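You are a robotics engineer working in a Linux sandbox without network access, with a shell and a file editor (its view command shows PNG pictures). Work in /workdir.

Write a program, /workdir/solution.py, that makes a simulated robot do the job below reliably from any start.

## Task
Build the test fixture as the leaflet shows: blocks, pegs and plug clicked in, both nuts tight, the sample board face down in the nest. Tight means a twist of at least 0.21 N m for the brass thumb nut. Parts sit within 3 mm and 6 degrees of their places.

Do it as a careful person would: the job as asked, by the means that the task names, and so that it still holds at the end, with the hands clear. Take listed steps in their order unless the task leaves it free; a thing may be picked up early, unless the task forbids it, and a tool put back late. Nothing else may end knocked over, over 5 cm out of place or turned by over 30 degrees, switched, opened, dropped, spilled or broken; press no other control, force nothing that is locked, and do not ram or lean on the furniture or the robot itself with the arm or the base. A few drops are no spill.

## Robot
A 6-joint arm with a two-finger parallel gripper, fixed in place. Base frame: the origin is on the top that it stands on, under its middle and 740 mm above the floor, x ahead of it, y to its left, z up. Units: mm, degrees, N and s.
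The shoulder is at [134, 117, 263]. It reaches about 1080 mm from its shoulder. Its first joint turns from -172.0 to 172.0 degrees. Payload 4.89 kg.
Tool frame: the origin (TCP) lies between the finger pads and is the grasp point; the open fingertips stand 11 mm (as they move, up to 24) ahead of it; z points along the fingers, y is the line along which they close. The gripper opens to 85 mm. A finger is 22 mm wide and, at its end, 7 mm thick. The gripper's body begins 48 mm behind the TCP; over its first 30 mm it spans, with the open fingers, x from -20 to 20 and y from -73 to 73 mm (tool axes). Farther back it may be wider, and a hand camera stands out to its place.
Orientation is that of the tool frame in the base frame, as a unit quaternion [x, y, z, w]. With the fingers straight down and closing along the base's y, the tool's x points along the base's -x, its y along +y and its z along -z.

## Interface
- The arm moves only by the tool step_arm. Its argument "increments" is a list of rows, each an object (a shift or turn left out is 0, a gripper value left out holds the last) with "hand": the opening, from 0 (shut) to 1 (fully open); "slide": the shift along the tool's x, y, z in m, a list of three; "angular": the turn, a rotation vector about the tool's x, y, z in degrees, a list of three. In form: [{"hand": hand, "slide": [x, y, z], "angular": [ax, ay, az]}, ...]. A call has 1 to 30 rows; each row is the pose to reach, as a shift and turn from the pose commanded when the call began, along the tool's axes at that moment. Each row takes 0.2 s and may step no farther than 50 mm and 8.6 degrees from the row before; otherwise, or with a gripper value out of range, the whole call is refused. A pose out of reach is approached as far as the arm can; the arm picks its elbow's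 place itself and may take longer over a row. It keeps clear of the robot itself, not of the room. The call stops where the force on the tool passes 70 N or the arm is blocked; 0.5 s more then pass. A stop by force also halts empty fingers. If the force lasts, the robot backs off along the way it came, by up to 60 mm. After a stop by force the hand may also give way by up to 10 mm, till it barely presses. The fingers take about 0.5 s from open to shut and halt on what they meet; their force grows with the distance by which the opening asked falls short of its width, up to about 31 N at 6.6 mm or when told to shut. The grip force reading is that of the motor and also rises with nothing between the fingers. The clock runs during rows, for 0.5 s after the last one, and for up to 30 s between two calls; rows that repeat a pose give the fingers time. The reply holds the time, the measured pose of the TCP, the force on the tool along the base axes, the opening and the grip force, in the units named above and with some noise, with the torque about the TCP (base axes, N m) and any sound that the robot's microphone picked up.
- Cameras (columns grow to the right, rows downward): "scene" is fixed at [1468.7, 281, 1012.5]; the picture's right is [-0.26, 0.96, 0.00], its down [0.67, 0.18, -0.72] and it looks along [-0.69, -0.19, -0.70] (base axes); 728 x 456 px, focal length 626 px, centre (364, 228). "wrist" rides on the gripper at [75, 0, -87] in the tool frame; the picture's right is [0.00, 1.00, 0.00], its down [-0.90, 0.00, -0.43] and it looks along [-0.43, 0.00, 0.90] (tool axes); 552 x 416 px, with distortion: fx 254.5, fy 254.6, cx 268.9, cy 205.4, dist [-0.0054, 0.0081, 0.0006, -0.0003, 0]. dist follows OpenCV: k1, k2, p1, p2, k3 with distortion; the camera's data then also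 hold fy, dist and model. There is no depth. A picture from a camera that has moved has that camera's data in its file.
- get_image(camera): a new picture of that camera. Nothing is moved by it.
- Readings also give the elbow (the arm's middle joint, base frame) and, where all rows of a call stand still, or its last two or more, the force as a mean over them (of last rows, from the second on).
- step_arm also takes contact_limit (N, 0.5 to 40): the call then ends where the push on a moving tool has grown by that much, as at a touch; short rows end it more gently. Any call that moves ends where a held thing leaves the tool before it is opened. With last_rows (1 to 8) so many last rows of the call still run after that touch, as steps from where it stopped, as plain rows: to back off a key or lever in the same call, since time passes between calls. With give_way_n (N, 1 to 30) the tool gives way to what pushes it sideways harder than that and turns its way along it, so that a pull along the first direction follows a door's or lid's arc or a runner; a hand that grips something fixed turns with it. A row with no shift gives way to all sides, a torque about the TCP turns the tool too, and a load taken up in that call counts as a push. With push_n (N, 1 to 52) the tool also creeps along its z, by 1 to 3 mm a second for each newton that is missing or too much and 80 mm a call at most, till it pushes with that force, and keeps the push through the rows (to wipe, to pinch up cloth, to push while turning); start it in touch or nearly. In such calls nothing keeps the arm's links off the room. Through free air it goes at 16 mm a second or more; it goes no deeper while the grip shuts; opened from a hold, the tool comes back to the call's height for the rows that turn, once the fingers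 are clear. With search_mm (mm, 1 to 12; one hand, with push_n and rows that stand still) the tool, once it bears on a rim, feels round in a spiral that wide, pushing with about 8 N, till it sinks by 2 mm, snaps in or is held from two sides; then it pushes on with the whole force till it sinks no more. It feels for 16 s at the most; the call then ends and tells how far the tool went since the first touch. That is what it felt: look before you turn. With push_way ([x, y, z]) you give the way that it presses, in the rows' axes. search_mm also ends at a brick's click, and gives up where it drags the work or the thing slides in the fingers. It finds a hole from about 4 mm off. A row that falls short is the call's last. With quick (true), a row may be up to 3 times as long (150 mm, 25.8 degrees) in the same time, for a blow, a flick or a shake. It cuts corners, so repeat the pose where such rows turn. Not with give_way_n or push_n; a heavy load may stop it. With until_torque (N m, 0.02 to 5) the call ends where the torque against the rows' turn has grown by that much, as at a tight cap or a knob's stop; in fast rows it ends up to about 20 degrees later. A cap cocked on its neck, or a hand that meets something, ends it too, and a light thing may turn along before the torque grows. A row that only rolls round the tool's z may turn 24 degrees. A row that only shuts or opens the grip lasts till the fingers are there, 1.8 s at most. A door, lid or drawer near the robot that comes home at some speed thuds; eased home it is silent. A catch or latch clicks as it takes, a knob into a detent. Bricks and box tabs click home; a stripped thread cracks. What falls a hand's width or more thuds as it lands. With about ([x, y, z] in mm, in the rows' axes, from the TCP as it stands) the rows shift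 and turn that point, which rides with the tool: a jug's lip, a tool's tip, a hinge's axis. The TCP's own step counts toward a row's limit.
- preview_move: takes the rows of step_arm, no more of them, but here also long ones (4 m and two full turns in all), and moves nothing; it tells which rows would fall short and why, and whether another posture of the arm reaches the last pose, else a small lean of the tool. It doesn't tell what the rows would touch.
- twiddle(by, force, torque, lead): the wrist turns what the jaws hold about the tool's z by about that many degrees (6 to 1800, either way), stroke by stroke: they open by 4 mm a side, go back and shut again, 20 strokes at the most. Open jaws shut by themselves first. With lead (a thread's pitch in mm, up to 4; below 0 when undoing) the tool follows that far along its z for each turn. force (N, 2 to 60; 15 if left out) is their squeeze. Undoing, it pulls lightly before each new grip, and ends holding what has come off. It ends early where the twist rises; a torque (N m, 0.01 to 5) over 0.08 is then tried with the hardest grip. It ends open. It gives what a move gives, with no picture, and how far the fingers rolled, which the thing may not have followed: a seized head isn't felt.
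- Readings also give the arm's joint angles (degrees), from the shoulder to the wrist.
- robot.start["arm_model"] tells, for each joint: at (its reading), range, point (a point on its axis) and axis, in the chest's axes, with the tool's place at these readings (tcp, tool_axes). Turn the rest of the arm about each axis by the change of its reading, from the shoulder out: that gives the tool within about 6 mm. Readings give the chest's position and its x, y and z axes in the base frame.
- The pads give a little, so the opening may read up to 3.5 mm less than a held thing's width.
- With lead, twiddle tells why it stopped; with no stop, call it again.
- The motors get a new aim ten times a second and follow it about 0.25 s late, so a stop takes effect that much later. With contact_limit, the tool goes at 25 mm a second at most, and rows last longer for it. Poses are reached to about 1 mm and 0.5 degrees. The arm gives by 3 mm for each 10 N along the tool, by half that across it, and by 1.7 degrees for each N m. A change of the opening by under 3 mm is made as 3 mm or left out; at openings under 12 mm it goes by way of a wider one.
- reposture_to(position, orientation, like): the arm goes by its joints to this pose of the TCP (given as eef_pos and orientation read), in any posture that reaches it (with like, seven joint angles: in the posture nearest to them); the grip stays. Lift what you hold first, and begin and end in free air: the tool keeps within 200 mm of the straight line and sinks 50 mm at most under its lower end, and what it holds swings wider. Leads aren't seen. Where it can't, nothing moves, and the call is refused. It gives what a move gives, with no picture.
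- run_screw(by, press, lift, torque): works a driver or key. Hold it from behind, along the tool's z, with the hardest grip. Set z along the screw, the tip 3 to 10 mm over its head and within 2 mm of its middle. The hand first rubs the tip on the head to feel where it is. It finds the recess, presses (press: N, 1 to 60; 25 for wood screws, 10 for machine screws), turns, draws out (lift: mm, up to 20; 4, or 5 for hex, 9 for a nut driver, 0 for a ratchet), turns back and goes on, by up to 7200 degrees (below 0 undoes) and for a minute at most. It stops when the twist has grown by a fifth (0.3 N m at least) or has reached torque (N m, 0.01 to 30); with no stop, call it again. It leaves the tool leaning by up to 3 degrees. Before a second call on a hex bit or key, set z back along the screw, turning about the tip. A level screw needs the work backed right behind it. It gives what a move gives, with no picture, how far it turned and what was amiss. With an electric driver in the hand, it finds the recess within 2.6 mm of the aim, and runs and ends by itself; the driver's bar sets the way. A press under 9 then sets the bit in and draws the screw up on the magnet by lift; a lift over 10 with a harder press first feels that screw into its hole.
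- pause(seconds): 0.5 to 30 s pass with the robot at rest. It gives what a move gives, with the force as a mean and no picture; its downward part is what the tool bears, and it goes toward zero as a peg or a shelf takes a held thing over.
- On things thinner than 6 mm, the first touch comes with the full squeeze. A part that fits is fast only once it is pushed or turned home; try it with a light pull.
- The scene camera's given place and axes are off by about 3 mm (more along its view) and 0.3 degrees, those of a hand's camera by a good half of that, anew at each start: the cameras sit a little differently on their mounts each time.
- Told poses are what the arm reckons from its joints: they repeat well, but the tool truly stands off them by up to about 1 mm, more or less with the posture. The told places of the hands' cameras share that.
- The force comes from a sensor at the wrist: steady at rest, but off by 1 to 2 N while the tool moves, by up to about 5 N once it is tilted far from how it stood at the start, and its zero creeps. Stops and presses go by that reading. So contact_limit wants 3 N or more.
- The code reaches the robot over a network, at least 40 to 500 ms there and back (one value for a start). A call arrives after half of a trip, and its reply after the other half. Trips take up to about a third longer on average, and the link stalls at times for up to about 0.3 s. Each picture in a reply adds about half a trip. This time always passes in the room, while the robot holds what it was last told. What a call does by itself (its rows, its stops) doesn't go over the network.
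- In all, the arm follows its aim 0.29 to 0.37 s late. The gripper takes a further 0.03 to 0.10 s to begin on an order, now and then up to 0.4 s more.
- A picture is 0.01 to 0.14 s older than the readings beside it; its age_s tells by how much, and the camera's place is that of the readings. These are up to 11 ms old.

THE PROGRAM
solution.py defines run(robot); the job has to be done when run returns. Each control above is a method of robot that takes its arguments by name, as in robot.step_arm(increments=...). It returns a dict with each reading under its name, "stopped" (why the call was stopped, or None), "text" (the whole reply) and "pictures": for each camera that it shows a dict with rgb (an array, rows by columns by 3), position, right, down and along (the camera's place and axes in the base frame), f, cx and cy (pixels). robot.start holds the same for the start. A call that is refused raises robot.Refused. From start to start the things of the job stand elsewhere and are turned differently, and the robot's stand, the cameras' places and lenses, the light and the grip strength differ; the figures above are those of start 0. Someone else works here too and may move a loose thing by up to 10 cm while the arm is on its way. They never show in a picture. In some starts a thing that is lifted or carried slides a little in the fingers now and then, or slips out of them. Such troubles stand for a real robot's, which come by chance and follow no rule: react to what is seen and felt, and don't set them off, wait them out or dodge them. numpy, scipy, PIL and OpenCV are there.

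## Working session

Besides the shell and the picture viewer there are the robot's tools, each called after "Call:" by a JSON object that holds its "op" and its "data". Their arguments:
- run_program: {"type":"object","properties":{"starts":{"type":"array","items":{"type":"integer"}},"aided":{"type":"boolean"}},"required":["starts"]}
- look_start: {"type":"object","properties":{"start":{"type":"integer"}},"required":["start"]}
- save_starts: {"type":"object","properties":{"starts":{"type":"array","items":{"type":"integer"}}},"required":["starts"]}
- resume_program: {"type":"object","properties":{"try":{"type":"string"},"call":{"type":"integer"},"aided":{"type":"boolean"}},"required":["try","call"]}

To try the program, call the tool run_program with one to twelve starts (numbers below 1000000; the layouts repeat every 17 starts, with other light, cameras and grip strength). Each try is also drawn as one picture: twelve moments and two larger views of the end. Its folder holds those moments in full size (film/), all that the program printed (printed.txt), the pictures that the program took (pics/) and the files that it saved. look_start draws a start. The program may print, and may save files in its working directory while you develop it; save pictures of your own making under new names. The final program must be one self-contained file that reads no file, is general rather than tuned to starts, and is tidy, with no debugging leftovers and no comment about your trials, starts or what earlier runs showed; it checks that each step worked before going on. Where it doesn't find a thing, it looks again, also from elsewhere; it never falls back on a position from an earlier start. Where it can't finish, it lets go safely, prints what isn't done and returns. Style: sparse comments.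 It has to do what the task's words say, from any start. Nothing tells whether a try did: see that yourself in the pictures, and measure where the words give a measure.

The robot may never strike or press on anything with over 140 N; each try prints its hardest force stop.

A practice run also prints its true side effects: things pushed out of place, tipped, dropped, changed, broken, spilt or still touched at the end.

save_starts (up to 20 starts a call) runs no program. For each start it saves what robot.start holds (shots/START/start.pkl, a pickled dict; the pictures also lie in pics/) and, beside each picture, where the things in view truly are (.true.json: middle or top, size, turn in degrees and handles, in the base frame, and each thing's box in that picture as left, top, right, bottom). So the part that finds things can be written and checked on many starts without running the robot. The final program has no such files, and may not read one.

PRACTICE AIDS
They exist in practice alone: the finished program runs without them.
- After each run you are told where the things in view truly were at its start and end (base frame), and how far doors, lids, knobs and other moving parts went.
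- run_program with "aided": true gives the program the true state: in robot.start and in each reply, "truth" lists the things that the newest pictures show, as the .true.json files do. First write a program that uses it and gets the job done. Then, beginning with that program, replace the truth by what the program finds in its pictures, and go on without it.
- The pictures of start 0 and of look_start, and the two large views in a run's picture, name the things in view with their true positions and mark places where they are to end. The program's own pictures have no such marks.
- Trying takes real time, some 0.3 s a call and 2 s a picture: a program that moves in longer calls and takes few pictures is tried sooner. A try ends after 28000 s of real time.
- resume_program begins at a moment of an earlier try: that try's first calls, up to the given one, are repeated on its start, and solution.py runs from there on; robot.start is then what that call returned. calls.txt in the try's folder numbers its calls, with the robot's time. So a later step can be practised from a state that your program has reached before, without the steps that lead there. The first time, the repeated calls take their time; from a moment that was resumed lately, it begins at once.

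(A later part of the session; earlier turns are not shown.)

View /workdir/v/a.png

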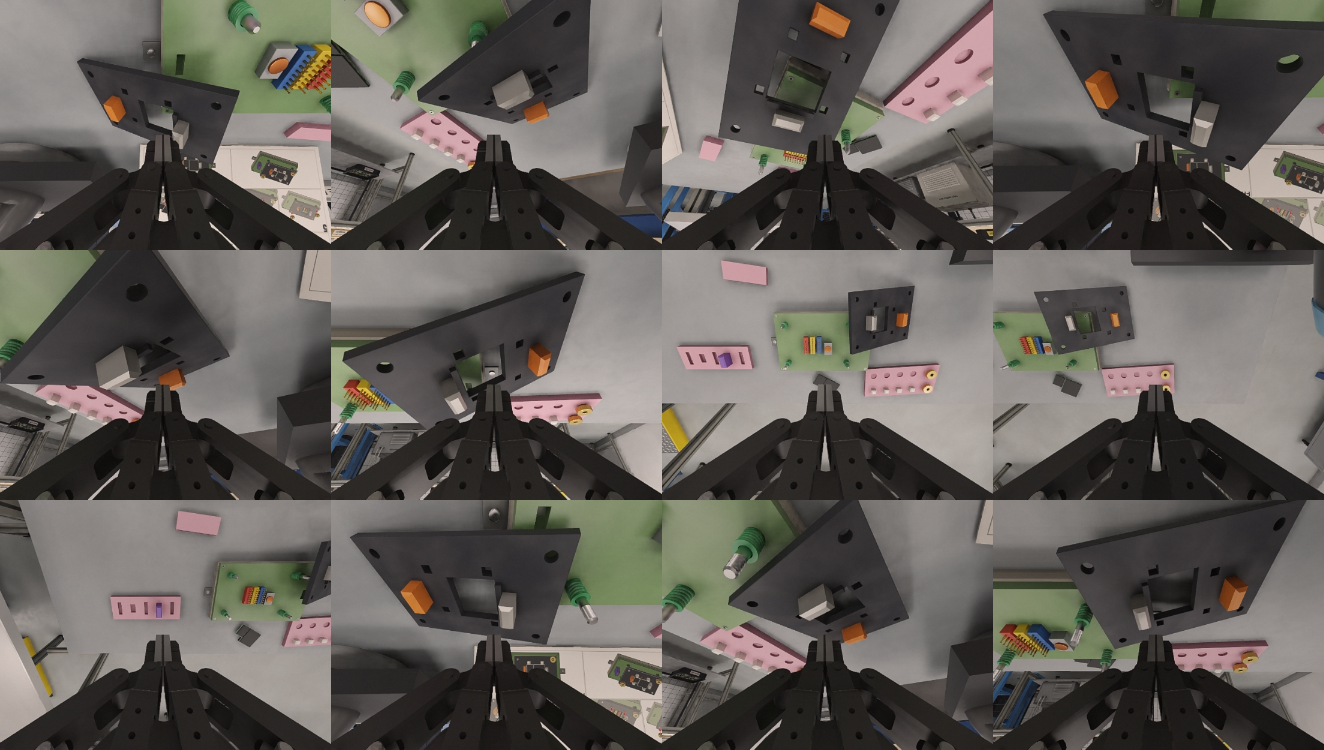

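```bash
cd /workdir; wc -l src/*.py; cat src/b_arm.py
```

```text
   343 src/a_geometry.py
   132 src/b_arm.py
   263 src/c_eye.py
   112 src/d_find.py
   173 src/d_pose.py
   246 src/e_bench.py
    51 src/ex1.py
    13 src/ex10.py
    64 src/ex11.py
    33 src/ex12.py
    15 src/ex13.py
    32 src/ex14.py
    25 src/ex15.py
    28 src/ex2.py
    37 src/ex3.py
    36 src/ex4.py
    29 src/ex5.py
    26 src/ex6.py
    23 src/ex7.py
    21 src/ex8.py
    37 src/ex9.py
   185 src/f_hand.py
   340 src/g_job.py
   159 src/lib0.py
   113 src/z_dev.py
  2536 total


# ---------------------------------------------------------------- moving

class Arm:
    def __init__(self, robot, room):
        self.robot, self.room = robot, room
        self.load, self.tucked = None, False
        self.take(robot.start)
        self.aim = self.pose

    def take(self, reply):
        self.reply = reply
        self.pose = shift(*reply['eef_pos'])
        self.pose[:3, :3] = Rotation.from_quat(reply['orientation']).as_matrix()
        self.opening = reply['opening']
        self.force, self.torque = np.array(reply['wrist_force']), np.array(reply['torque'])

    def heard(self, word):
        return any(word in line for line in self.reply['text'].split('\n') if 'heard' in line)

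    def call(self, poses, opening=None, **options):
        """One call through the tool poses; returns why it stopped, or None."""
        rows = [{'slide': (move[:3] / 1000).tolist(), 'angular': move[3:].tolist()}
                for move in (between(self.aim, pose) for pose in poses)]
        if opening is not None:
            for row, width in zip(rows, np.broadcast_to(opening, len(rows))):
                row['hand'] = float(np.clip(width / 85, 0, 1))
        before = self.opening
        self.take(self.robot.step_arm(increments=rows, **options))
        text, stopped = self.reply['text'], self.reply['stopped']
        off = between(poses[-1], self.pose)
        if not stopped and 'out of reach' in text:
            stopped = 'out of reach'
        astray = norm(off[:3]) > 4 or norm(off[3:]) > 2
        self.aim = self.pose if stopped or astray or 'commanded pose' in text or 'push_n' in options else poses[-1]
        if self.load is not None and opening is None and (self.opening < before - 4 or 'left' in (stopped or '')):
            raise Lost('it left the fingers')
        if stopped and 'passed its limit' in stopped:
            raise Trouble('the hand ran into something')
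        return stopped

    def follow(self, poses, opening=None, **options):
        for k in range(0, len(poses), 28):
            stopped = self.call(poses[k:k + 28], opening, **options)
            if stopped:
                return stopped
        return None

    def line(self, goal, step=20, twist=6, rest=0, **options):
        return self.follow(straight(self.aim, goal, step, twist) + [goal] * rest, **options)

    def settle(self, goal, **options):
        """Goes straight to the goal and takes out what is left of the error."""
        if self.line(goal, step=12, rest=1, **options):
            raise Trouble('something is in the way')
        for _ in range(3):
            off = between(goal, self.pose)
            if np.abs(self.pose[:3, 3] - goal[:3, 3]).max() < 0.62 and np.abs(off[3:]).max() < 0.45:
                break
            self.aim = self.pose
            self.line(goal, rest=1)

    def set_opening(self, opening):
        self.call([self.aim], opening)

    def grasp(self, width):
        """Shuts the fingers gently; True if they then hold something of this width."""
        self.call([self.aim] * 3, [width + 3, max(width - 0.5, 12.5), 0])
        return -4 < self.opening - width < 2.5

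    def route(self, goal, opening):
        """Tool poses to the goal through free air: up, across by the joints, and down."""
        def clear(poses):
            return self.room.clearance(poses, opening, self.load, tucked=self.tucked)

        start, best, found = self.aim, -99, None
        need = min(2, clear([start]) - 1, clear([goal]) - 1)
        for lift, bow in product((0, 25, 50, 90, 140, 200, 280), (0, 40)):
            level = min(start[2, 3], goal[2, 3]) + lift
            first, last = (raised(end, max(0, level - end[2, 3])) for end in (start, goal))
            q0, q1 = self.joints(first), self.joints(last)
            if q0 is None or q1 is None:
                continue
            up, across, down = straight(start, first, 25, 8), self.sweep(q0, q1, bow), straight(last, goal, 25, 8)
            gap = clear(across) if min(pose[2, 3] for pose in across) > level - lift * 0.6 - 12 else -99
            if gap >= need and gap - lift / 100 > best and clear(up + down) >= need:
                best, found = gap - lift / 100, up + [first] * (len(up) > 1) + across + [last] * (len(down) > 1) + down
                if gap >= 14:
                    break
        return found

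    @staticmethod
    def sweep(q0, q1, bow):
        count = int(np.abs(q1 - q0).max() / 7) + 2
        while True:
            way = [raised(forward(q0 + t * (q1 - q0))[0], bow * np.sin(np.pi * t)) for t in np.linspace(0, 1, count)]
            steps = np.array([between(a, b) for a, b in zip(way, way[1:])])
            if norm(steps[:, :3], axis=1).max() <= 34 and norm(steps[:, 3:], axis=1).max() <= 7.5:
                return way[1:]
            count += 1 + count // 5

    def travel(self, goal, opening=None, tucked=False):
        if tucked != self.tucked:
            self.turn_wrist_over(opening)
        way = self.route(goal, max(self.opening, opening or 0))
        if way is None:
            raise Trouble('no free way')
        stopped = self.follow(way + [goal], opening)
        if stopped:
            raise Trouble(stopped)

    def turn_wrist_over(self, opening):
        """Changes between the outward and the tucked wrist, high over the bench and with an empty hand."""
        now = self.joints(self.aim)
        before = np.array([now[0], 5, 100, 15, np.copysign(24, now[4]), now[5] / 2])
        after = before * (1, 1, 1, 1, -1, 1)
        self.travel(forward(before)[0], opening, self.tucked)
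        goal = forward(after)[0]
        self.take(self.robot.reposture_to(position=goal[:3, 3].tolist(), like=np.insert(after, 2, 0).tolist(),
                                          orientation=Rotation.from_matrix(goal[:3, :3]).as_quat().tolist()))
        self.aim, self.tucked = self.pose, self.reply['joint angles'][5] < 0

    def joints(self, pose):
        return inverse(pose, self.tucked)

    def effort(self, *poses, tucked=False):
        """The joint travel through the poses in degrees, endless at or near full stretch."""
        joints = [self.joints(self.aim)] + [inverse(pose, tucked) for pose in poses]
        if not all(in_range(q) and q[2] > 24 for q in joints[1:]):
            return np.inf
        return sum(np.abs(b - a).max() for a, b in zip(joints, joints[1:]) if a is not None)
```

```bash
cd /workdir; cat src/g_job.py
```

```text
# ---------------------------------------------------------------- the job

PITCH, THREAD_TURN = 1.25, 2100
TIGHT, TIGHT_ENOUGH = 0.38, 0.24


class Job(Hand):
    def __init__(self, robot):
        super().__init__(robot)
        self.leaflet_home, self.done, self.turned = None, [], 0.0

    def push(self, force, search):
        down = self.arm.aim[2, :3] * -1
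        options = {'push_way': down.tolist()} if down[2] < 0.999 else {}
        if search:
            options['search_mm'] = search
        self.arm.call([self.arm.aim] * 3, push_n=force, **options)

    def height_over(self, tool):
        return self.arm.pose[2, 3] - tool[2, 3]

    def click_in(self, name, place):
        kind = kind_of(name)
        ways = [place @ turn('z', yaw) for yaw in WAYS_ROUND.get(kind, (0, 180))]
        if kind != 'peg':
            ways = [min(ways, key=lambda way: abs(wrap(yaw_of(way) - yaw_of(self.at[name]))))]
        goal = self.fetch(name, upright_grips(kind), ways)
        for search, force in ((3, 30), (5, 36), (7, 42)):
            tool = self.carry(goal, 30)
            self.arm.settle(raised(tool, TONGUE + 7), contact_limit=10)
            self.push(force, search)
            if self.arm.heard('snap') and self.height_over(tool) < 7:
                self.let_go(goal, 6)
                return
            self.arm.line(raised(self.arm.aim, 25), step=5)
        raise Trouble(f'the {name} did not click in')

    def lower(self, goal, start, enough, force, searches=(0, 2, 3, 5, 0)):
        """Lowers the held part over posts or between guides, feeling for the way if it lands on them."""
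        name, tool = self.held, self.carry(goal, start + 15)
        if not self.arm.line(raised(tool, start), step=5, contact_limit=max(force, 6)):
            self.arm.settle(raised(tool, start))
        for search in searches:
            self.arm.line(shift(*self.arm.aim[:2, 3] - tool[:2, 3], -3) @ tool, step=4, contact_limit=force)
            if self.height_over(tool) < enough:
                self.let_go(goal, 8)
                if not (self.confirm(name, self.snap()) and self.sits(name, goal)):
                    raise Lost(f'the {name} does not sit in its place')
                return
            if search:
                self.push(max(force, 5), search)
        self.arm.line(raised(self.arm.aim, start + 15 - self.height_over(tool)), step=5)
        raise Trouble(f'the {name} did not go down')

    def thread_on(self, name, place, *lowering):
        """Lowers a spring or the plate over the posts."""
        kind = kind_of(name)
        ways = [place @ turn('z', yaw) for yaw in WAYS_ROUND.get(kind, (0,))]
        self.lower(self.fetch(name, upright_grips(kind), ways), *lowering)

    def screw_on(self, name, place):
        goal = self.fetch(name, upright_grips('nut'), [place @ turn('z', yaw) for yaw in WAYS_ROUND['nut']])
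        tool = self.carry(goal, 35)
        self.arm.settle(raised(tool, 19), contact_limit=8)
        self.push(6, 2)
        if self.height_over(tool) > 13:
            raise Trouble(f'the {name} did not find its post')
        self.at[name], self.held, self.arm.load, self.turned = goal, None, None, 0.0
        seated = flat(*self.arm.pose[:2, 3], 0, tool[2, 3]) @ DOWN
        for _ in range(3):
            with suppress(Trouble):
                self.tighten(name, seated @ turn('z', -self.arm.joints(seated)[5]))
                if self.turned < 0.6 * THREAD_TURN:
                    break
                return self.let_go()
        raise Stuck(f'the {name} does not run down and get tight')

    def tighten(self, name, seated):
        """Turns the nut down in strokes; `seated` is the tool on the tight nut, its last joint at 0."""
        def tool(angle):
            return raised(seated, PITCH * (high - angle) / 360) @ turn('z', angle)

        def free(angle):
            gap = self.room.clearance([seated @ turn('z', angle)], width + 10, None, (name,), self.arm.tucked)
            return abs(angle) < 170 and gap > 1

        width, twists, zero = HOLDS['nut'][0], None, None
        low = high = roll = self.arm.joints(self.arm.aim)[5]
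        while free(low - 5):
            low -= 5
        while free(high + 5):
            high += 5
        while self.turned < 2 * THREAD_TURN and high - low > 30:
            if zero is None or high - roll < (30 if twists is None else 6):
                self.arm.set_opening(width + 10)
                zero = self.arm.torque[2]
                self.arm.follow([tool(angle) for angle in np.linspace(roll, low, 17)] + [tool(low)])
                zero, roll = (zero + self.arm.torque[2]) / 2, low
                if not self.arm.grasp(width):
                    break
            if twists is None:
                angles = np.linspace(roll, high, int((high - roll) / 16) + 2)[1:]
                if self.arm.call([tool(angle) for angle in angles], until_torque=0.15):
                    twists = []
            else:
                self.arm.call([tool(roll + 3.5)] * 2)
                twists.append(self.arm.torque[2] - zero)
            before, roll = roll, self.arm.joints(self.arm.aim)[5]
            self.turned += roll - before
            # a weak grip rides over the nut's facets; the peaks of the twist then tell how tight it is
            if twists and (twists[-1] > TIGHT or len(twists) > 36 and sorted(twists)[-3] > TIGHT_ENOUGH):
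                return
            if twists and len(twists) > 20 and max(twists) < 0.12:
                twists = None
        raise Trouble(f'the {name} does not get tight')

    # ------------------------------------------------------------ the sample board

    def free_edge(self, grip):
        """A pose for the board on the base, its wide end over the front edge, where the grip can reach it."""
        solids, points = self.room.solids(('base', 'board')), part_points('board')
        for x in (-18, 10, -45, 40, 108):
            edge = self.at['base'] @ flat(x, -65.5, 90, BASE_TOP + 2)
            if (least_gap(solids, balls(np.vstack([apply(raised(edge, dz), points) for dz in (0, 22)]), 0)) > 1
                    and self.room.clearance(way_in(edge @ grip.tool, 45), 68, without=('board',)) > -1):
                return edge
        raise Stuck('no room to turn the board over')

    def flip_board(self, name):
        """Sets the board on the base's edge, takes it from the side and lays it on the table face down."""
        grip = Grip(56, (-28, 0, 0), 180, 76, 11)
        edge = self.free_edge(grip)
        grips = [other for other in all_grips(name) if other.suits(self.at[name]) and other.suits(edge)]
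        self.set_down(raised(self.fetch(name, grips, [raised(edge, 7)]), -7))
        for _ in range(3):
            before = self.at[name]
            self.arm.travel(before @ grip.tool @ shift(z=-45), 68)
            if not self.confirm(name, self.snap()):
                raise Lost('the board is not at the edge')
            if apart(before, self.at[name]) < 5:
                break
        self.take(name, grip)
        self.arm.line(raised(self.arm.aim, 80), step=12)
        arc, resting = self.lay_down_arc()
        self.arm.travel(raised(arc[0], 40))
        self.arm.settle(raised(arc[0], 6), contact_limit=6)
        self.arm.follow(arc + arc[-1:])
        self.let_go(resting, 12)
        if not self.confirm(name, self.look(resting[:3, 3], 190)):
            raise Lost('the board does not lie face down')

    def lay_down_arc(self):
        """Tool poses that set the coil end on a free spot and pivot the board flat between the fingers."""
        pivot = apply(self.in_hand, (-28, 0, 0))
        options = []
        for x, y, heading in product(range(-90, 91, 30), (-125, -140), range(0, 360, 15)):
            spot = self.at['base'] @ flat(x, y, heading)
            resting = spot @ FACE_DOWN
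            boards = [spot @ shift(38, 0, 7) @ turn('y', lean) @ shift(-38) @ turn('x', 180)
                      for lean in np.linspace(45, 9, 20)]
            first = boards[0] @ inv(self.in_hand)
            arc = [shift(*apply(board, (-28, 0, 0))) @ rotation(first) @ turn('y', swing) @ shift(*-pivot)
                   for board, swing in zip(boards, np.linspace(0, 18, 20))]
            options.append((self.arm.effort(first, arc[-1]) / 20 + abs(x) / 30 + abs(y + 125) / 5, arc, resting))
        solids = self.room.solids(('table',))
        for _, arc, resting in cheapest(options):
            way = [raised(arc[0], 40), arc[0], *way_in(arc[-1])]
            if (least_gap(solids, balls(apply(resting, part_points('board')), 0)) > 16
                    and self.room.clearance(way, 68, without=('table',)) > 8):
                return arc, resting
        raise Trouble('no room to lay the board down')

    def lay_in_nest(self, name, nest):
        grips = [Grip(56, (-3, 0, 0), yaw, 180 + tilt, depth, abs(tilt) / 10 - depth)
                 for yaw, tilt, depth in product((0, 180), (5, -5, 20, -20), (4.5, 4, 3.5, 3, 2))]
        self.lower(self.fetch(name, grips, [nest]), 22, 5.5, 3, (2, 3, 5, 0))

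    # ------------------------------------------------------------ the leaflet

    def leaflet_spot(self):
        """The nearest place to its own that the leaflet can be carried to and where the shoulder passes it."""
        base, now, home = self.at['base'], self.at['leaflet'], self.leaflet_home
        foot = apply(inv(EASEL), oblong(420, 192, 4, 0, 0, 96, spacing=15)[:, :3])
        points = np.vstack([part_points('leaflet', 25), foot])
        solids = self.room.solids(('table', 'leaflet'))

        def gap(pose):
            return least_gap(solids, balls(apply(pose, points), 0))

        steps = product(range(-40, 181, 20), range(-40, 181, 20), range(-30, 16, 5))
        for dx, dy, yaw in sorted(steps, key=lambda step: norm(np.array(step) * (1, 1, 3))):
            middle = home[:3, 3] + base[:3, :3] @ (dx, dy, 0)
            goal = shift(*middle) @ turn('z', yaw) @ rotation(home)
            if (apply(inv(base) @ goal, foot)[:, 1].max() < 470 and shoulder_gap(goal) > 18 and gap(goal) > 25
                    and all(gap(pose) > min(gap(now) - 2, 3) for pose in straight(now, goal, 20, 5))):
                return goal
        raise Trouble('no room for the leaflet')

    def move_leaflet(self, goal):
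        """Takes the leaflet by its top edge and carries it just over the table."""
        place = self.at['leaflet']
        grips = [(abs(tilt) + self.arm.effort(place @ hold, goal @ hold) / 100, hold)
                 for yaw, tilt in product((0, 180), (0, 15, -15, 30, -30))
                 for hold in [shift(0, 300, -3) @ turn('x', -90) @ Grip(6, (0, 0, -22), yaw, tilt).tool]]
        for _, hold in cheapest(grips):
            if self.room.clearance(way_in(place @ hold, 90) + way_in(goal @ hold, 90), 50, without=('leaflet',)) > 15:
                break
        else:
            raise Trouble('the leaflet is out of reach')
        self.arm.travel(place @ hold @ shift(z=-90), 50)
        self.arm.line(place @ hold @ shift(z=-45))
        self.arm.settle(place @ hold, contact_limit=5)
        self.arm.set_opening(0)
        if 1 < self.arm.opening < 14:
            for target, options in ((raised(self.arm.aim, 7), {'step': 2}),
                                    (raised(goal @ hold, 7), {'step': 5, 'twist': 1, 'contact_limit': 8})):
                if self.arm.opening > 1:
                    self.arm.line(target, **options)
            self.arm.line(raised(self.arm.aim, (place @ hold - self.arm.aim)[2, 3]), step=2, rest=1, contact_limit=8)
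            self.at['leaflet'] = self.arm.pose @ inv(hold)
        self.let_go(slack=47, back=90)

    def clear_leaflet(self):
        """Moves the leaflet back a little where the arm's shoulder would brush it."""
        for _ in range(4):
            if shoulder_gap(self.at['leaflet']) > 3:
                return
            if self.leaflet_home is None:
                self.leaflet_home = self.at['leaflet']
            self.move_leaflet(self.leaflet_spot())
            self.see_leaflet()
        raise Trouble('the leaflet stays in the way')

    def return_leaflet(self):
        for _ in range(4):
            self.see_leaflet()
            if apart(self.at['leaflet'], self.leaflet_home) < 20:
                return
            self.move_leaflet(self.leaflet_home)
        raise Trouble('the leaflet may not be back in its place')

    # ------------------------------------------------------------ the whole

    def steps(self):
        """The leaflet's steps in order: the part, how it is fitted, and its place."""
        base = self.at['base']
        plate = base @ shift(NEST_X, 0, BASE_TOP + SPRING_HIGH)
        slot = {name: base @ shift(x, y, BASE_TOP) for name, (x, y, _, _) in SLOTS.items()}
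        steps = [(name, self.click_in, slot[name]) for name in ('red', 'yellow', 'blue', 'coupler')]
        steps += [(f'spring {k + 1}', self.thread_on, base @ shift(*post, BASE_TOP), 57, 8, 6)
                  for k, post in enumerate(sorted(THREADED + PLAIN))]
        steps += [('plate', self.thread_on, plate, 40, 9, 8)]
        steps += [(f'nut {k + 1}', self.screw_on, base @ shift(*post, plate[2, 3] + PLATE_THICK))
                  for k, post in enumerate(THREADED)]
        steps += [(f'peg {k + 1}', self.click_in, plate @ shift(*socket, PLATE_THICK))
                  for k, socket in enumerate(SOCKETS)]
        return steps + [('plug', self.click_in, slot['plug']),
                        ('board', self.lay_in_nest, plate @ shift(z=PLATE_THICK + 7) @ turn('x', 180))]

    def attempt(self, name, step=None, place=None, *arguments, cramped=0):
        """Does a step; where it goes wrong, the part is put down or found, set right and taken again.

        Without a step, the part is only brought the right way up.
        """
        wanted = stances(kind_of(name))
        for _ in range(12):
            try:
                if self.held:
                    self.put_aside()
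                if name not in self.at:
                    self.locate(name, place)
                if step in (self.thread_on, self.lay_in_nest) and self.sits(name, place):
                    return None
                if not cramped and slant(self.at[name], wanted[0]) < 1:
                    return step and step(name, place, *arguments)
                if cramped > 1 and (step or name == 'board'):
                    self.make_room(name)
                elif name == 'board' and not cramped and self.at[name][2, 2] > -0.3:
                    self.flip_board(name)
                else:
                    self.regrasp(name, wanted)
                cramped = 0
            except Stuck:
                raise
            except Cramped:
                cramped += 1
            except Trouble as trouble:
                self.recover(name, trouble)
        raise Trouble(f'the {name} could not be fitted')

    def recover(self, name, trouble):
        if self.held and isinstance(trouble, Lost):
            self.at[name] = raised(self.arm.pose @ self.in_hand, 10 - (self.arm.pose @ self.in_hand)[2, 3])
            self.held = self.arm.load = None
        if not self.held and self.arm.aim[2, 3] < 110:
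            self.back_off(50)
        if name in self.at and not self.holder_moved(name):
            self.forget(name)

    def make_room(self, name):
        """Stands the nearest loose part aside, or else has the part looked at again."""
        near = [other for other in self.at if kind_of(other) in CORES and other not in (name, *self.done)
                and apart(self.at[other], self.at[name]) < 55]
        if near:
            other = min(near, key=lambda other: apart(self.at[other], self.at[name]))
            self.attempt(other, cramped=1)
        self.forget(name)

    def build(self):
        far = self.first_look()
        self.clear_leaflet()
        self.find_kit(self.measure_base(far))
        self.attempt('board')
        for name, *step in self.steps():
            self.attempt(name, *step)
            self.done.append(name)

    def leave(self):
        """Puts down what is still held, moves the hand clear and puts the leaflet back."""
        if self.held:
            with suppress(Trouble):
                self.put_aside()
        if self.held or self.arm.aim[2, 3] < 190:
            self.let_go()
        if self.leaflet_home is not None:
            self.return_leaflet()


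def run(robot):
    job = Job(robot)
    for stage in (job.build, job.leave):
        try:
            stage()
        except Exception as trouble:
            print(f'Stopped: {trouble}.')
    parts = (*POCKETS['block tray'], *POCKETS['spring tray'], 'plate', 'board')
    missing = [name for name in parts if name not in job.done]
    print('Not fitted: ' + ', '.join(missing) if missing else 'The fixture is built.')
```

```bash
cd /workdir; cat src/e_bench.py src/d_pose.py
```

```text
# ---------------------------------------------------------------- keeping track of the bench

class Bench:
    """Looks at the things and keeps the room's model up to date."""

    def __init__(self, robot):
        self.robot, self.room = robot, Room()
        self.arm, self.at = Arm(robot, self.room), self.room.at
        self.lens_error, self.tint, self.scene_pose = np.zeros(6), None, None
        self.last_seen = {}
        self.in_tray = {name: tray for tray, pockets in POCKETS.items() for name in pockets}

    def snap(self):
        picture = self.robot.get_image(camera='wrist')['pictures']['wrist']
        view = View(picture, self.arm.pose, self.arm.opening)
        if self.tint is None:
            self.tint = tint_of([view.rgb])
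        view.correct(self.lens_error)
        view.balance(self.tint)
        return view

    def viewpoint(self, point, distance, headings, tilts=(0, 10, 20, 30, 45)):
        """A free tool pose from which the hand's camera sees the point; headings count from the base's."""
        options = []
        for heading, tilt in product(headings, tilts):
            tool = turn('z', yaw_of(self.at['base']) + heading) @ DOWN @ turn('y', tilt)
            eye = tool @ LENS @ turn('y', 14)
            goal = shift(*(point - apply(eye, (0, 0, distance)))) @ tool
            options.append((10 * abs(tilt) + self.arm.effort(goal), goal))
        options.sort(key=lambda option: option[0])
        return next((goal for _, goal in options if self.room.clearance([goal], 0) > 10), None)

    def look(self, point, distance, headings=range(0, 360, 45), **options):
        goal = self.viewpoint(point, distance, headings, **options)
        if goal is None:
            raise Trouble('no place to look from')
        self.arm.travel(goal, 0)
        return self.snap()

    def overview(self, x, y=20):
        return self.look(apply(self.at['base'], (x, y, 0)), 440, (90, -90))

    def first_look(self):
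        """Finds base and leaflet with the scene camera, then looks closer on the side away from the robot."""
        picture = self.robot.start['pictures']['scene']
        for height in (0, 340, 460, 580):
            if height:
                self.arm.line(raised(self.arm.aim, max(height - self.arm.aim[2, 3], 20)), step=30)
                picture = self.robot.get_image(camera='scene')['pictures']['scene']
            scene = View(picture)
            base, score = match([scene], PATTERNS['base'], np.eye(4), (1800, 1800), range(0, 180, 5), 5.0)
            if score > 0.7:
                break
        if score < 0.4:
            raise Trouble('the base is not in sight')
        base = base @ turn('z', 0 if inv(base)[1, 3] > 0 else 180)
        self.at['base'] = base = fit_flat([scene], OUTLINES['base'], base, reaches=(8, 6, 3, 2))[0]
        self.at['leaflet'] = leaflet = find_leaflet([scene], base)[0]
        if self.arm.aim[2, 3] < 330:
            self.arm.line(raised(self.arm.aim, 340 - self.arm.aim[2, 3]), step=30)
        for y in range(20, 200, 30):
            goal = self.viewpoint(apply(base, (270 + y, y, 0)), 440, (90, -90))
            if goal is not None and shoulder_gap(leaflet, inverse(goal)[:1]) > 8:
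                break
        view = self.overview(270 + y, y)
        seen, quality = fit_flat([view], OUTLINES['base'], base, reaches=(10, 6, 3, 2))
        if quality > 0.6:
            self.at['base'], scene.pose = seen, seen @ inv(base) @ scene.pose
        self.at['leaflet'], self.scene_pose = find_leaflet([scene, view], self.at['base'])[0], scene.pose
        self.find_things([view], ('spring tray', 'plate'))
        return view

    def measure_base(self, far):
        """Measures the base and the hand camera's mounting; returns views of the whole bench."""
        for x in (0, 60, -60):
            views = [far, self.overview(x)]
            self.at['base'], score = find_base(views[1:], self.at['base'], (120, 120))
            middle = apply(self.at['base'], (0, 0, BASE_TOP))
            close = []
            for heading in (90, 0, 180, -90):
                if len(close) < 3 and self.viewpoint(middle, 230, (heading,), (-10, 0)) is not None:
                    close.append(self.look(middle, 230, (heading,), tilts=(-10, 0)))
            views.append(self.overview(-270))
            self.tint = tint_of([view.rgb for view in views])
            for view in views:
                view.balance(self.tint)
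            self.at['base'], self.lens_error, quality = calibrate(views + close, self.at['base'])
            if score > 0.7 and quality > 0.7:
                return views
        raise Trouble('the base could not be measured')

    def find_things(self, views, names):
        """Notes where trays, plate and board are; returns the names of those that the views do not show."""
        missing = []
        for name in names:
            others = [other for other in ('base', 'spring tray', 'block tray') if other != name]
            period = 360 if name in ('plate', 'board') else 180
            pose, score = match(views, PATTERNS[name], self.at['base'], (1200, 700), range(0, period, 5), 3.0,
                                self.room.off(others))
            if score > LEAST_SCORE[name]:
                pose = raised(pose, TRAY_TOP + 2) if name == 'board' else pose
                pose = fit_flat(views, OUTLINES[name], pose)[0]
                if name in POCKETS:
                    pose = max((pose, pose @ turn('z', 180)), key=lambda way: self.filling(name, way, views))
                self.move_to(name, pose)
            else:
                missing.append(name)
        return missing

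    def find_kit(self, views):
        missing = self.find_things(views, ('spring tray', 'block tray', 'plate', 'board'))
        for row in (20, -90, 110):
            if missing:
                missing = self.find_things(self.survey(row), missing)
        if missing:
            raise Trouble(f'the {missing[0]} is not in sight')

    def filling(self, tray, pose, views):
        """How well the colours on a tray agree with the parts that should be in it."""
        return sum(np.prod(view.share(CORES[kind_of(name)][0], apply(pose @ shift(*POCKETS[tray][name]), core(name))))
                   for name, holder in self.in_tray.items() if holder == tray for view in views)

    def move_to(self, name, pose):
        self.at[name] = pose
        if name == 'board' and 'rest' not in self.at:
            self.at['rest'] = raised(pose, -pose[2, 3])
        for part, tray in self.in_tray.items():
            if tray == name:
                self.at[part] = pose @ shift(*POCKETS[tray][part])

    def survey(self, row=20):
        """Views of the whole bench."""
        here, views = apply(inv(self.at['base']), self.arm.aim[:3, 3])[0], []
        for x in sorted((-270, 0, 290), key=lambda x: abs(x - here)):
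            with suppress(Trouble):
                views.append(self.overview(x, row))
        return views

    def see_leaflet(self):
        scene = View(self.robot.get_image(camera='scene')['pictures']['scene'])
        scene.pose = self.scene_pose
        pose, quality = find_leaflet([scene], self.at['base'])
        if quality > 0.55 and apart(pose, self.at['leaflet']) > 12:
            self.at['leaflet'] = pose

    def confirm(self, name, view):
        """Corrects a part's pose from a close view; False if it is not where it was."""
        thing = self.in_tray.get(name, name)
        if thing in OUTLINES:
            pose, quality = fit_flat([view], self.outline_of(thing), self.at[thing], reaches=(8, 4, 2, 2))
            if quality > 0.5 and apart(pose, self.at[thing]) < 20:
                self.move_to(thing, pose)
            elif thing != name:
                return False
        self.prepare([view], name)
        (pose,), _, (quality,) = climb([view], kind_of(name), self.at[name][None], np.array((2, 2, 0, 0, 0, 2)))
        if quality > 0.8 and (thing == 'spring tray' or apart(pose, self.at[name]) > 3.5):
            self.move_to(thing, pose if thing == name else shift(*(pose - self.at[name])[:2, 3]) @ self.at[thing])
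        return quality > 0.8

    def prepare(self, views, name):
        """Tells the views what else is in them; a spring must not be hidden with the base's posts."""
        shown = (name, 'base') if kind_of(name) == 'spring' else (name,)
        for view in views:
            view.expect({other: pose for other, pose in self.at.items() if other not in shown})

    def outline_of(self, name):
        return OUTLINES['back' if name == 'board' and self.at[name][2, 2] < 0 else name]

    def look_round(self, point, distance):
        """Slanting views of a point from up to three sides."""
        views = {}
        for tilts, heading in product(((-25,), (-10, 0), (10, 20)), (90, -30, -150, -90, 30, 150)):
            if len(views) < 3 and heading not in views:
                with suppress(Trouble):
                    views[heading] = self.look(point, distance, (heading,), tilts=tilts)
        return list(views.values())

    def spots(self, name, views, around, size):
        """The points at which a part may be, best first."""
        if name not in OUTLINES:
            points = likely_spots(views, kind_of(name), around, size, self.room.solids())
        else:
            patterns = [PATTERNS[name]]
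            if name == 'board':
                patterns += [board_pattern(up, z) for up in (True, False) for z in (6, 36, 76)]
            found = [match(views, pattern, shift(*around[:2]), (2 * size, 2 * size), range(0, 360, 10), 3.0)
                     for pattern in patterns]
            heights = [pattern[0][1] for pattern in patterns]
            points = [apply(pose, (*middle_of(name)[:2], z)) for (pose, score), z
                      in sorted(zip(found, heights), key=lambda entry: -entry[0][1]) if score > 0.25]
        return list(islice((point for point in points if -225 < apply(inv(self.at['base']), point)[1] < 330), 4))

    def holder_moved(self, name):
        """Looks for the tray that a part should be in; True if it now stands elsewhere."""
        before = self.at[name]
        if name in self.in_tray:
            self.find_things(self.survey(), [self.in_tray[name]])
        return apart(before, self.at[name]) > 4

    def forget(self, name):
        """Takes a part off the map, so that it is looked for anew."""
        self.in_tray.pop(name, None)
        self.last_seen[name] = apply(self.at.pop(name), middle_of(kind_of(name)))

    def locate(self, name, goal):
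        """Looks for a part that has fallen or been moved: round the point where it last was, then everywhere."""
        last = self.last_seen[name]
        for size, row in ((130, None), (600, 20), (200, None), (600, -90), (600, 110)):
            around = last if row is None else self.at['base'][:3, 3]
            views = self.look_round(around, size + 70) if row is None else self.survey(row)
            if row is not None:
                self.find_things(views, POCKETS)
            self.prepare(views, name)
            for point in self.spots(name, views, around, size):
                close = views if size < 150 and norm((point - last)[:2]) < 30 else self.look_round(point, 180)
                if len(close) > 1 and self.identify(name, close, point, goal):
                    return
        raise Stuck(f'the {name} cannot be found')

    def identify(self, name, views, point, goal):
        """Notes how a part lies near the point, if it is there."""
        kind = kind_of(name)
        self.prepare(views, name)
        pockets = {tray: self.at[tray] @ shift(*POCKETS[tray][name]) for tray in POCKETS if name in POCKETS[tray]}
        seats = [seat for seat in (*pockets.values(), goal) if seat is not None and norm(seat[:2, 3] - point[:2]) < 25]
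        pose, quality = pose_near(views, kind, point, self.room.floors(point), seats)
        gap = distances(apply(pose, part_points(kind, 4)), *self.room.solids()).min()
        if quality < 1.4 or not -10 < gap < 6:
            return False
        self.at[name] = pose
        if name in OUTLINES:
            pose, quality = fit_flat(views, self.outline_of(name), pose)
            self.at[name] = pose if quality > 0.5 else self.at[name]
        for tray, seat in pockets.items():
            if self.sits(name, seat):
                self.at[name], self.in_tray[name] = seat, tray
        return True

    def sits(self, name, place):
        kind, pose = kind_of(name), self.at[name]
        period = {'spring': 1, 'nut': 1, 'peg': 90, 'plate': 360, 'board': 360}.get(kind, 180)
        return (norm(apply(pose, middle_of(kind)) - apply(place, middle_of(kind))) < 3 and slant(pose, place) < 6
                and abs(wrap(yaw_of(pose) - yaw_of(place), period)) < 6)


# ---------------------------------------------------------------- a part's pose from its colours

# the colour of each prism in a part's shape; the row of pins has none, one sees through it
LOOKS = {'red': ('red', 'black', None), 'yellow': ('yellow', 'black', None), 'blue': ('blue', 'black', None),
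         'coupler': ('grey', 'black', 'orange'), 'plug': ('plug', 'black', 'plug'), 'peg': ('white',) * 3,
         'spring': ('spring',), 'nut': ('nut', 'nut'), 'board': ('face', 'face', 'any', 'black'),
         'plate': ('dark', 'white', 'orange', 'dark')}
BORES = {'nut': [disc(8, 0, 15)], 'spring': [disc(9.5, 0, SPRING_HIGH)]}
EDGE_WEIGHT = 4
DIRECTIONS = skin(((-3, -3, -3), (3, 3, 3)), 1) / norm(skin(((-3, -3, -3), (3, 3, 3)), 1), axis=1, keepdims=True)


@lru_cache(maxsize=None)
def patches(kind):
    """Small patches of a part's surface: places, normals times area, colours, and the directions they show from."""
    spacing = {'plate': 9, 'board': 4.5, 'plug': 3.6}.get(kind, 2.8)
    places, normals, colours = [], [], []
    for (x, y, z0, z1, lx, ly, round_), colour in zip(SHAPES[kind], LOOKS[kind]):
        size = np.array([lx, ly, z1 - z0])
        for axis, side in product(range(3) if colour not in (None, 'any') else (), (-1, 1)):
            ticks = [(np.arange(n) + 0.5) * 2 / n - 1 for n in np.ceil(size / spacing)]
            ticks[axis] = [side]
            unit = np.array(list(product(*ticks)), float)
            normal = np.eye(3)[[axis] * len(unit)] * side * np.prod(size) / size[axis] / len(unit)
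            if round_:
                shrink = (np.abs(unit[:, :2]).max(axis=1) + 1e-9) / (norm(unit[:, :2], axis=1) + 1e-9)
                unit[:, :2] *= shrink[:, None]
                normal = (normal if axis == 2 else unit * (1, 1, 0) * norm(normal[0])) * shrink[:, None] ** 2
            places.append(unit * size / 2 + (x, y, (z0 + z1) / 2))
            normals.append(normal)
            colours += ['back' if colour == 'face' and (axis, side) == (2, -1) else colour] * len(unit)
    places = np.vstack(places)
    return places, np.vstack(normals), np.array(colours), shown_from(kind, places)


@lru_cache(maxsize=None)
def creases(kind):
    """Short pieces of a part's edges: their middles, their spans, and the directions they show from."""
    spacing, pieces = {'plate': 9, 'board': 4.5}.get(kind, 3), []
    solids = [solid for solid, colour in zip(SHAPES[kind], LOOKS[kind]) if colour]
    for x, y, z0, z1, lx, ly, round_ in solids + BORES.get(kind, []):
        angle = np.linspace(0, 2 * np.pi, 17) if round_ else np.pi * np.arange(1, 10, 2) / 4
        rim = np.c_[np.cos(angle), np.sin(angle)] * (lx, ly) / (2 if round_ else 2 ** 0.5) + (x, y)
        low, high = (np.c_[rim, np.full(len(rim), z)] for z in (z0, z1))
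        edges = [*zip(high, high[1:]), *zip(low, low[1:]), *zip(low[1:], () if round_ else high[1:])]
        for a, b in edges if z1 - z0 > 3 else edges[:len(rim) - 1]:
            count = int(np.ceil(norm(b - a) / spacing))
            pieces += [(a + (b - a) * (k + 0.5) / count, (b - a) / count) for k in range(count)]
    places, spans = np.array(pieces).transpose(1, 0, 2)
    return places, spans, shown_from(kind, places)


def shown_from(kind, places):
    solids = [column[[colour is not None for colour in LOOKS[kind]]] for column in solids_of({kind: np.eye(4)})]
    rays = DIRECTIONS[:, None] * np.geomspace(1, 30, 10)[:, None]
    gaps = np.array([distances((places[:, None] + ray).reshape(-1, 3), *solids).min(axis=0) for ray in rays])
    return gaps.reshape(len(rays), len(places), -1).min(axis=2) > -0.1


def edge_agreement(views, kind, poses):
    """For each pose: the length of the part's edges that the pictures show, and the length that they should."""
    places, spans, shown = creases(kind)
    right, whole = np.zeros(len(poses)), np.zeros(len(poses))
    turned = poses[:, :3, :3].transpose(0, 2, 1)
    for view in views:
        eye = (turned @ (view.pose[:3, 3] - poses[:, :3, 3])[..., None])[..., 0]
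        pixels = view.project(places @ turned + poses[:, None, :3, 3])
        du, dv = np.moveaxis(view.project((places + spans) @ turned + poses[:, None, :3, 3]) - pixels, -1, 0)
        length, seen = np.hypot(du, dv) + 1e-6, shown[np.argmax(eye @ DIRECTIONS.T, axis=1)]
        cosine, sine = np.moveaxis(view.pick(view.grain(), pixels), -1, 0)
        right += (seen * ((du * du - dv * dv) * cosine + 2 * du * dv * sine) / length).sum(axis=1)
        whole += (seen * length * view.shows(pixels)).sum(axis=1)
    return right, whole


def agreement(views, kind, poses):
    """For each pose: the picture area of the part with the right colours less that with wrong ones, and the sum."""
    places, normals, colours, shown = patches(kind)
    right, whole = np.zeros(len(poses)), np.zeros(len(poses))
    turned = poses[:, :3, :3].transpose(0, 2, 1)
    for view in views:
        eye = (turned @ (view.pose[:3, 3] - poses[:, :3, 3])[..., None])[..., 0]
        facing = np.maximum(eye @ normals.T - (places * normals).sum(axis=1), 0)
        area = facing * shown[np.argmax(eye @ DIRECTIONS.T, axis=1)] * view.focal.prod()
        area /= ((eye ** 2).sum(axis=1)[:, None] - 2 * eye @ places.T + (places ** 2).sum(axis=1)) ** 1.5
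        pixels = view.project(places @ turned + poses[:, None, :3, 3])
        for colour in set(colours):
            these = colours == colour
            vote = view.pick(view.votes(colour), pixels[:, these])
            if colour == 'white':
                # only faces that look up are brighter than the table
                upward = poses[:, 2, :3] @ normals[these].T / norm(normals[these], axis=1)
                area[:, these] *= np.clip(2 * upward, 0.05, 1)
            right += (area[:, these] * vote).sum(axis=1)
        whole += (area * view.shows(pixels)).sum(axis=1)
    return right, whole


def climb(views, kind, poses, spread, rounds=12, brood=30):
    """Improves each pose by random steps about the part's middle, of about `spread` (mm, degrees) at first.

    Returns the poses, best first, their scores, and their qualities: 1.5 or more for a part in plain view.
    """
    random, middle = np.random.default_rng(0), middle_of(kind)
    for scale in np.geomspace(1, 0.06, rounds):
        steps = random.normal(size=(len(poses), brood, 6)) * spread * scale
        steps[:, 0] = 0
        steps[:, 1::3, :3] *= 0.2
        steps[:, 2::3, 3:] *= 0.2
        slides, spins = steps.reshape(-1, 2, 3).transpose(1, 0, 2)
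        tries = np.repeat(poses, brood, axis=0)
        centres = tries[:, :3, :3] @ middle + tries[:, :3, 3] + slides
        tries[:, :3, :3] = Rotation.from_rotvec(spins, degrees=True).as_matrix() @ tries[:, :3, :3]
        tries[:, :3, 3] = centres - tries[:, :3, :3] @ middle
        (colour, area), (edge, length) = agreement(views, kind, tries), edge_agreement(views, kind, tries)
        score = colour + EDGE_WEIGHT * edge
        best = np.arange(len(poses)) * brood + score.reshape(-1, brood).argmax(axis=1)
        poses = tries[best]
    best = best[np.argsort(-score[best])]
    return tries[best], score[best], (colour / np.maximum(area, 30) + EDGE_WEIGHT * edge / np.maximum(length, 30))[best]


def stances(kind):
    """The ways a part can rest on a level top, the wanted one first, with its middle over the origin."""
    ways = [np.eye(4), turn('y', 90), turn('y', -90), turn('x', 90), turn('x', -90), turn('x', 180)]
    ways = {'plate': ways[:1], 'board': [FACE_DOWN, ways[0]], 'spring': ways[:2], 'nut': [ways[0], ways[1], ways[5]],
            'peg': [ways[0], ways[1], ways[5]]}.get(kind, ways)
    return [shift(*-apply(way, middle_of(kind))[:2], -apply(way, part_points(kind))[:, 2].min()) @ way for way in ways]


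def pose_near(views, kind, point, floors, seats=()):
    """The pose of a part whose middle is near the point, and its quality.

    It is likely to rest on one of the floors or to sit in one of the seats, but may lean on something.
    """
    def search(poses, spread):
        poses = poses[np.argsort(-agreement(views, kind, poses)[0])]
        for count, scale, rounds, brood in ((150, 1, 5, 8), (24, 0.6, 8, 14), (4, 0.3, 10, 30)):
            poses, score, quality = climb(views, kind, poses[:count], np.array(spread) * scale, rounds, brood)
        return poses, score[0], quality[0]

    resting = [flat(*point[:2], yaw, floor) @ way
               for floor, way, yaw in product(floors, stances(kind), range(0, 360, 15))]
    resting = search(np.array(resting + list(seats)), (5, 5, 0, 0, 0, 10))[0]
    _, score, quality = climb(views, kind, resting[:1], np.array((1, 1, 1, 0, 0, 1)))
    spins = np.tile(np.eye(4), (500, 1, 1))
    spins[:, :3, :3] = Rotation.random(500, random_state=0).as_matrix()
    leaning = search(np.r_[resting, shift(*point) @ spins @ shift(*-middle_of(kind))], (4, 4, 4, 15, 15, 15))
    return (resting[0], quality[0]) if score[0] > 0.93 * leaning[1] else (leaning[0][0], leaning[2])


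def likely_spots(views, kind, around, size, solids):
    """Points just clear of the solids where the views agree on a part's telling colour, best first."""
    colour, radius = CORES[kind][:2]
    x, y = np.meshgrid(*[np.arange(-size, size + 1, 3.0)] * 2)
    grid = np.array([np.stack([x + around[0], y + around[1], 0 * x + z], axis=-1) for z in range(6, 90, 7)])
    score, count = np.zeros(grid.shape[:3]), np.zeros(grid.shape[:3])
    for view in views:
        scale = view.focal[0] / view.pose[2, 3]
        blurred = cv2.GaussianBlur(view.field(colour) * view.free, (0, 0), radius * scale)
        for k, level in enumerate(grid):
            pixels = view.project(level)
            score[k] += view.pick(blurred, pixels)
            count[k] += view.shows(pixels)
    score = (score / (count + 1) * (1 - 0.3 * np.hypot(x, y) / size) - grid[..., 2] / 2000).ravel()
    order = np.argsort(-score)[:min(20000, (score > 0.08).sum())]
    points = grid.reshape(-1, 3)[order]
    points = points[np.abs(distances(points, *solids).min(axis=0) - 15) < 13]
    while len(points):
        yield points[0]
        points = points[norm(points[:, :2] - points[0, :2], axis=1) > 25]
```

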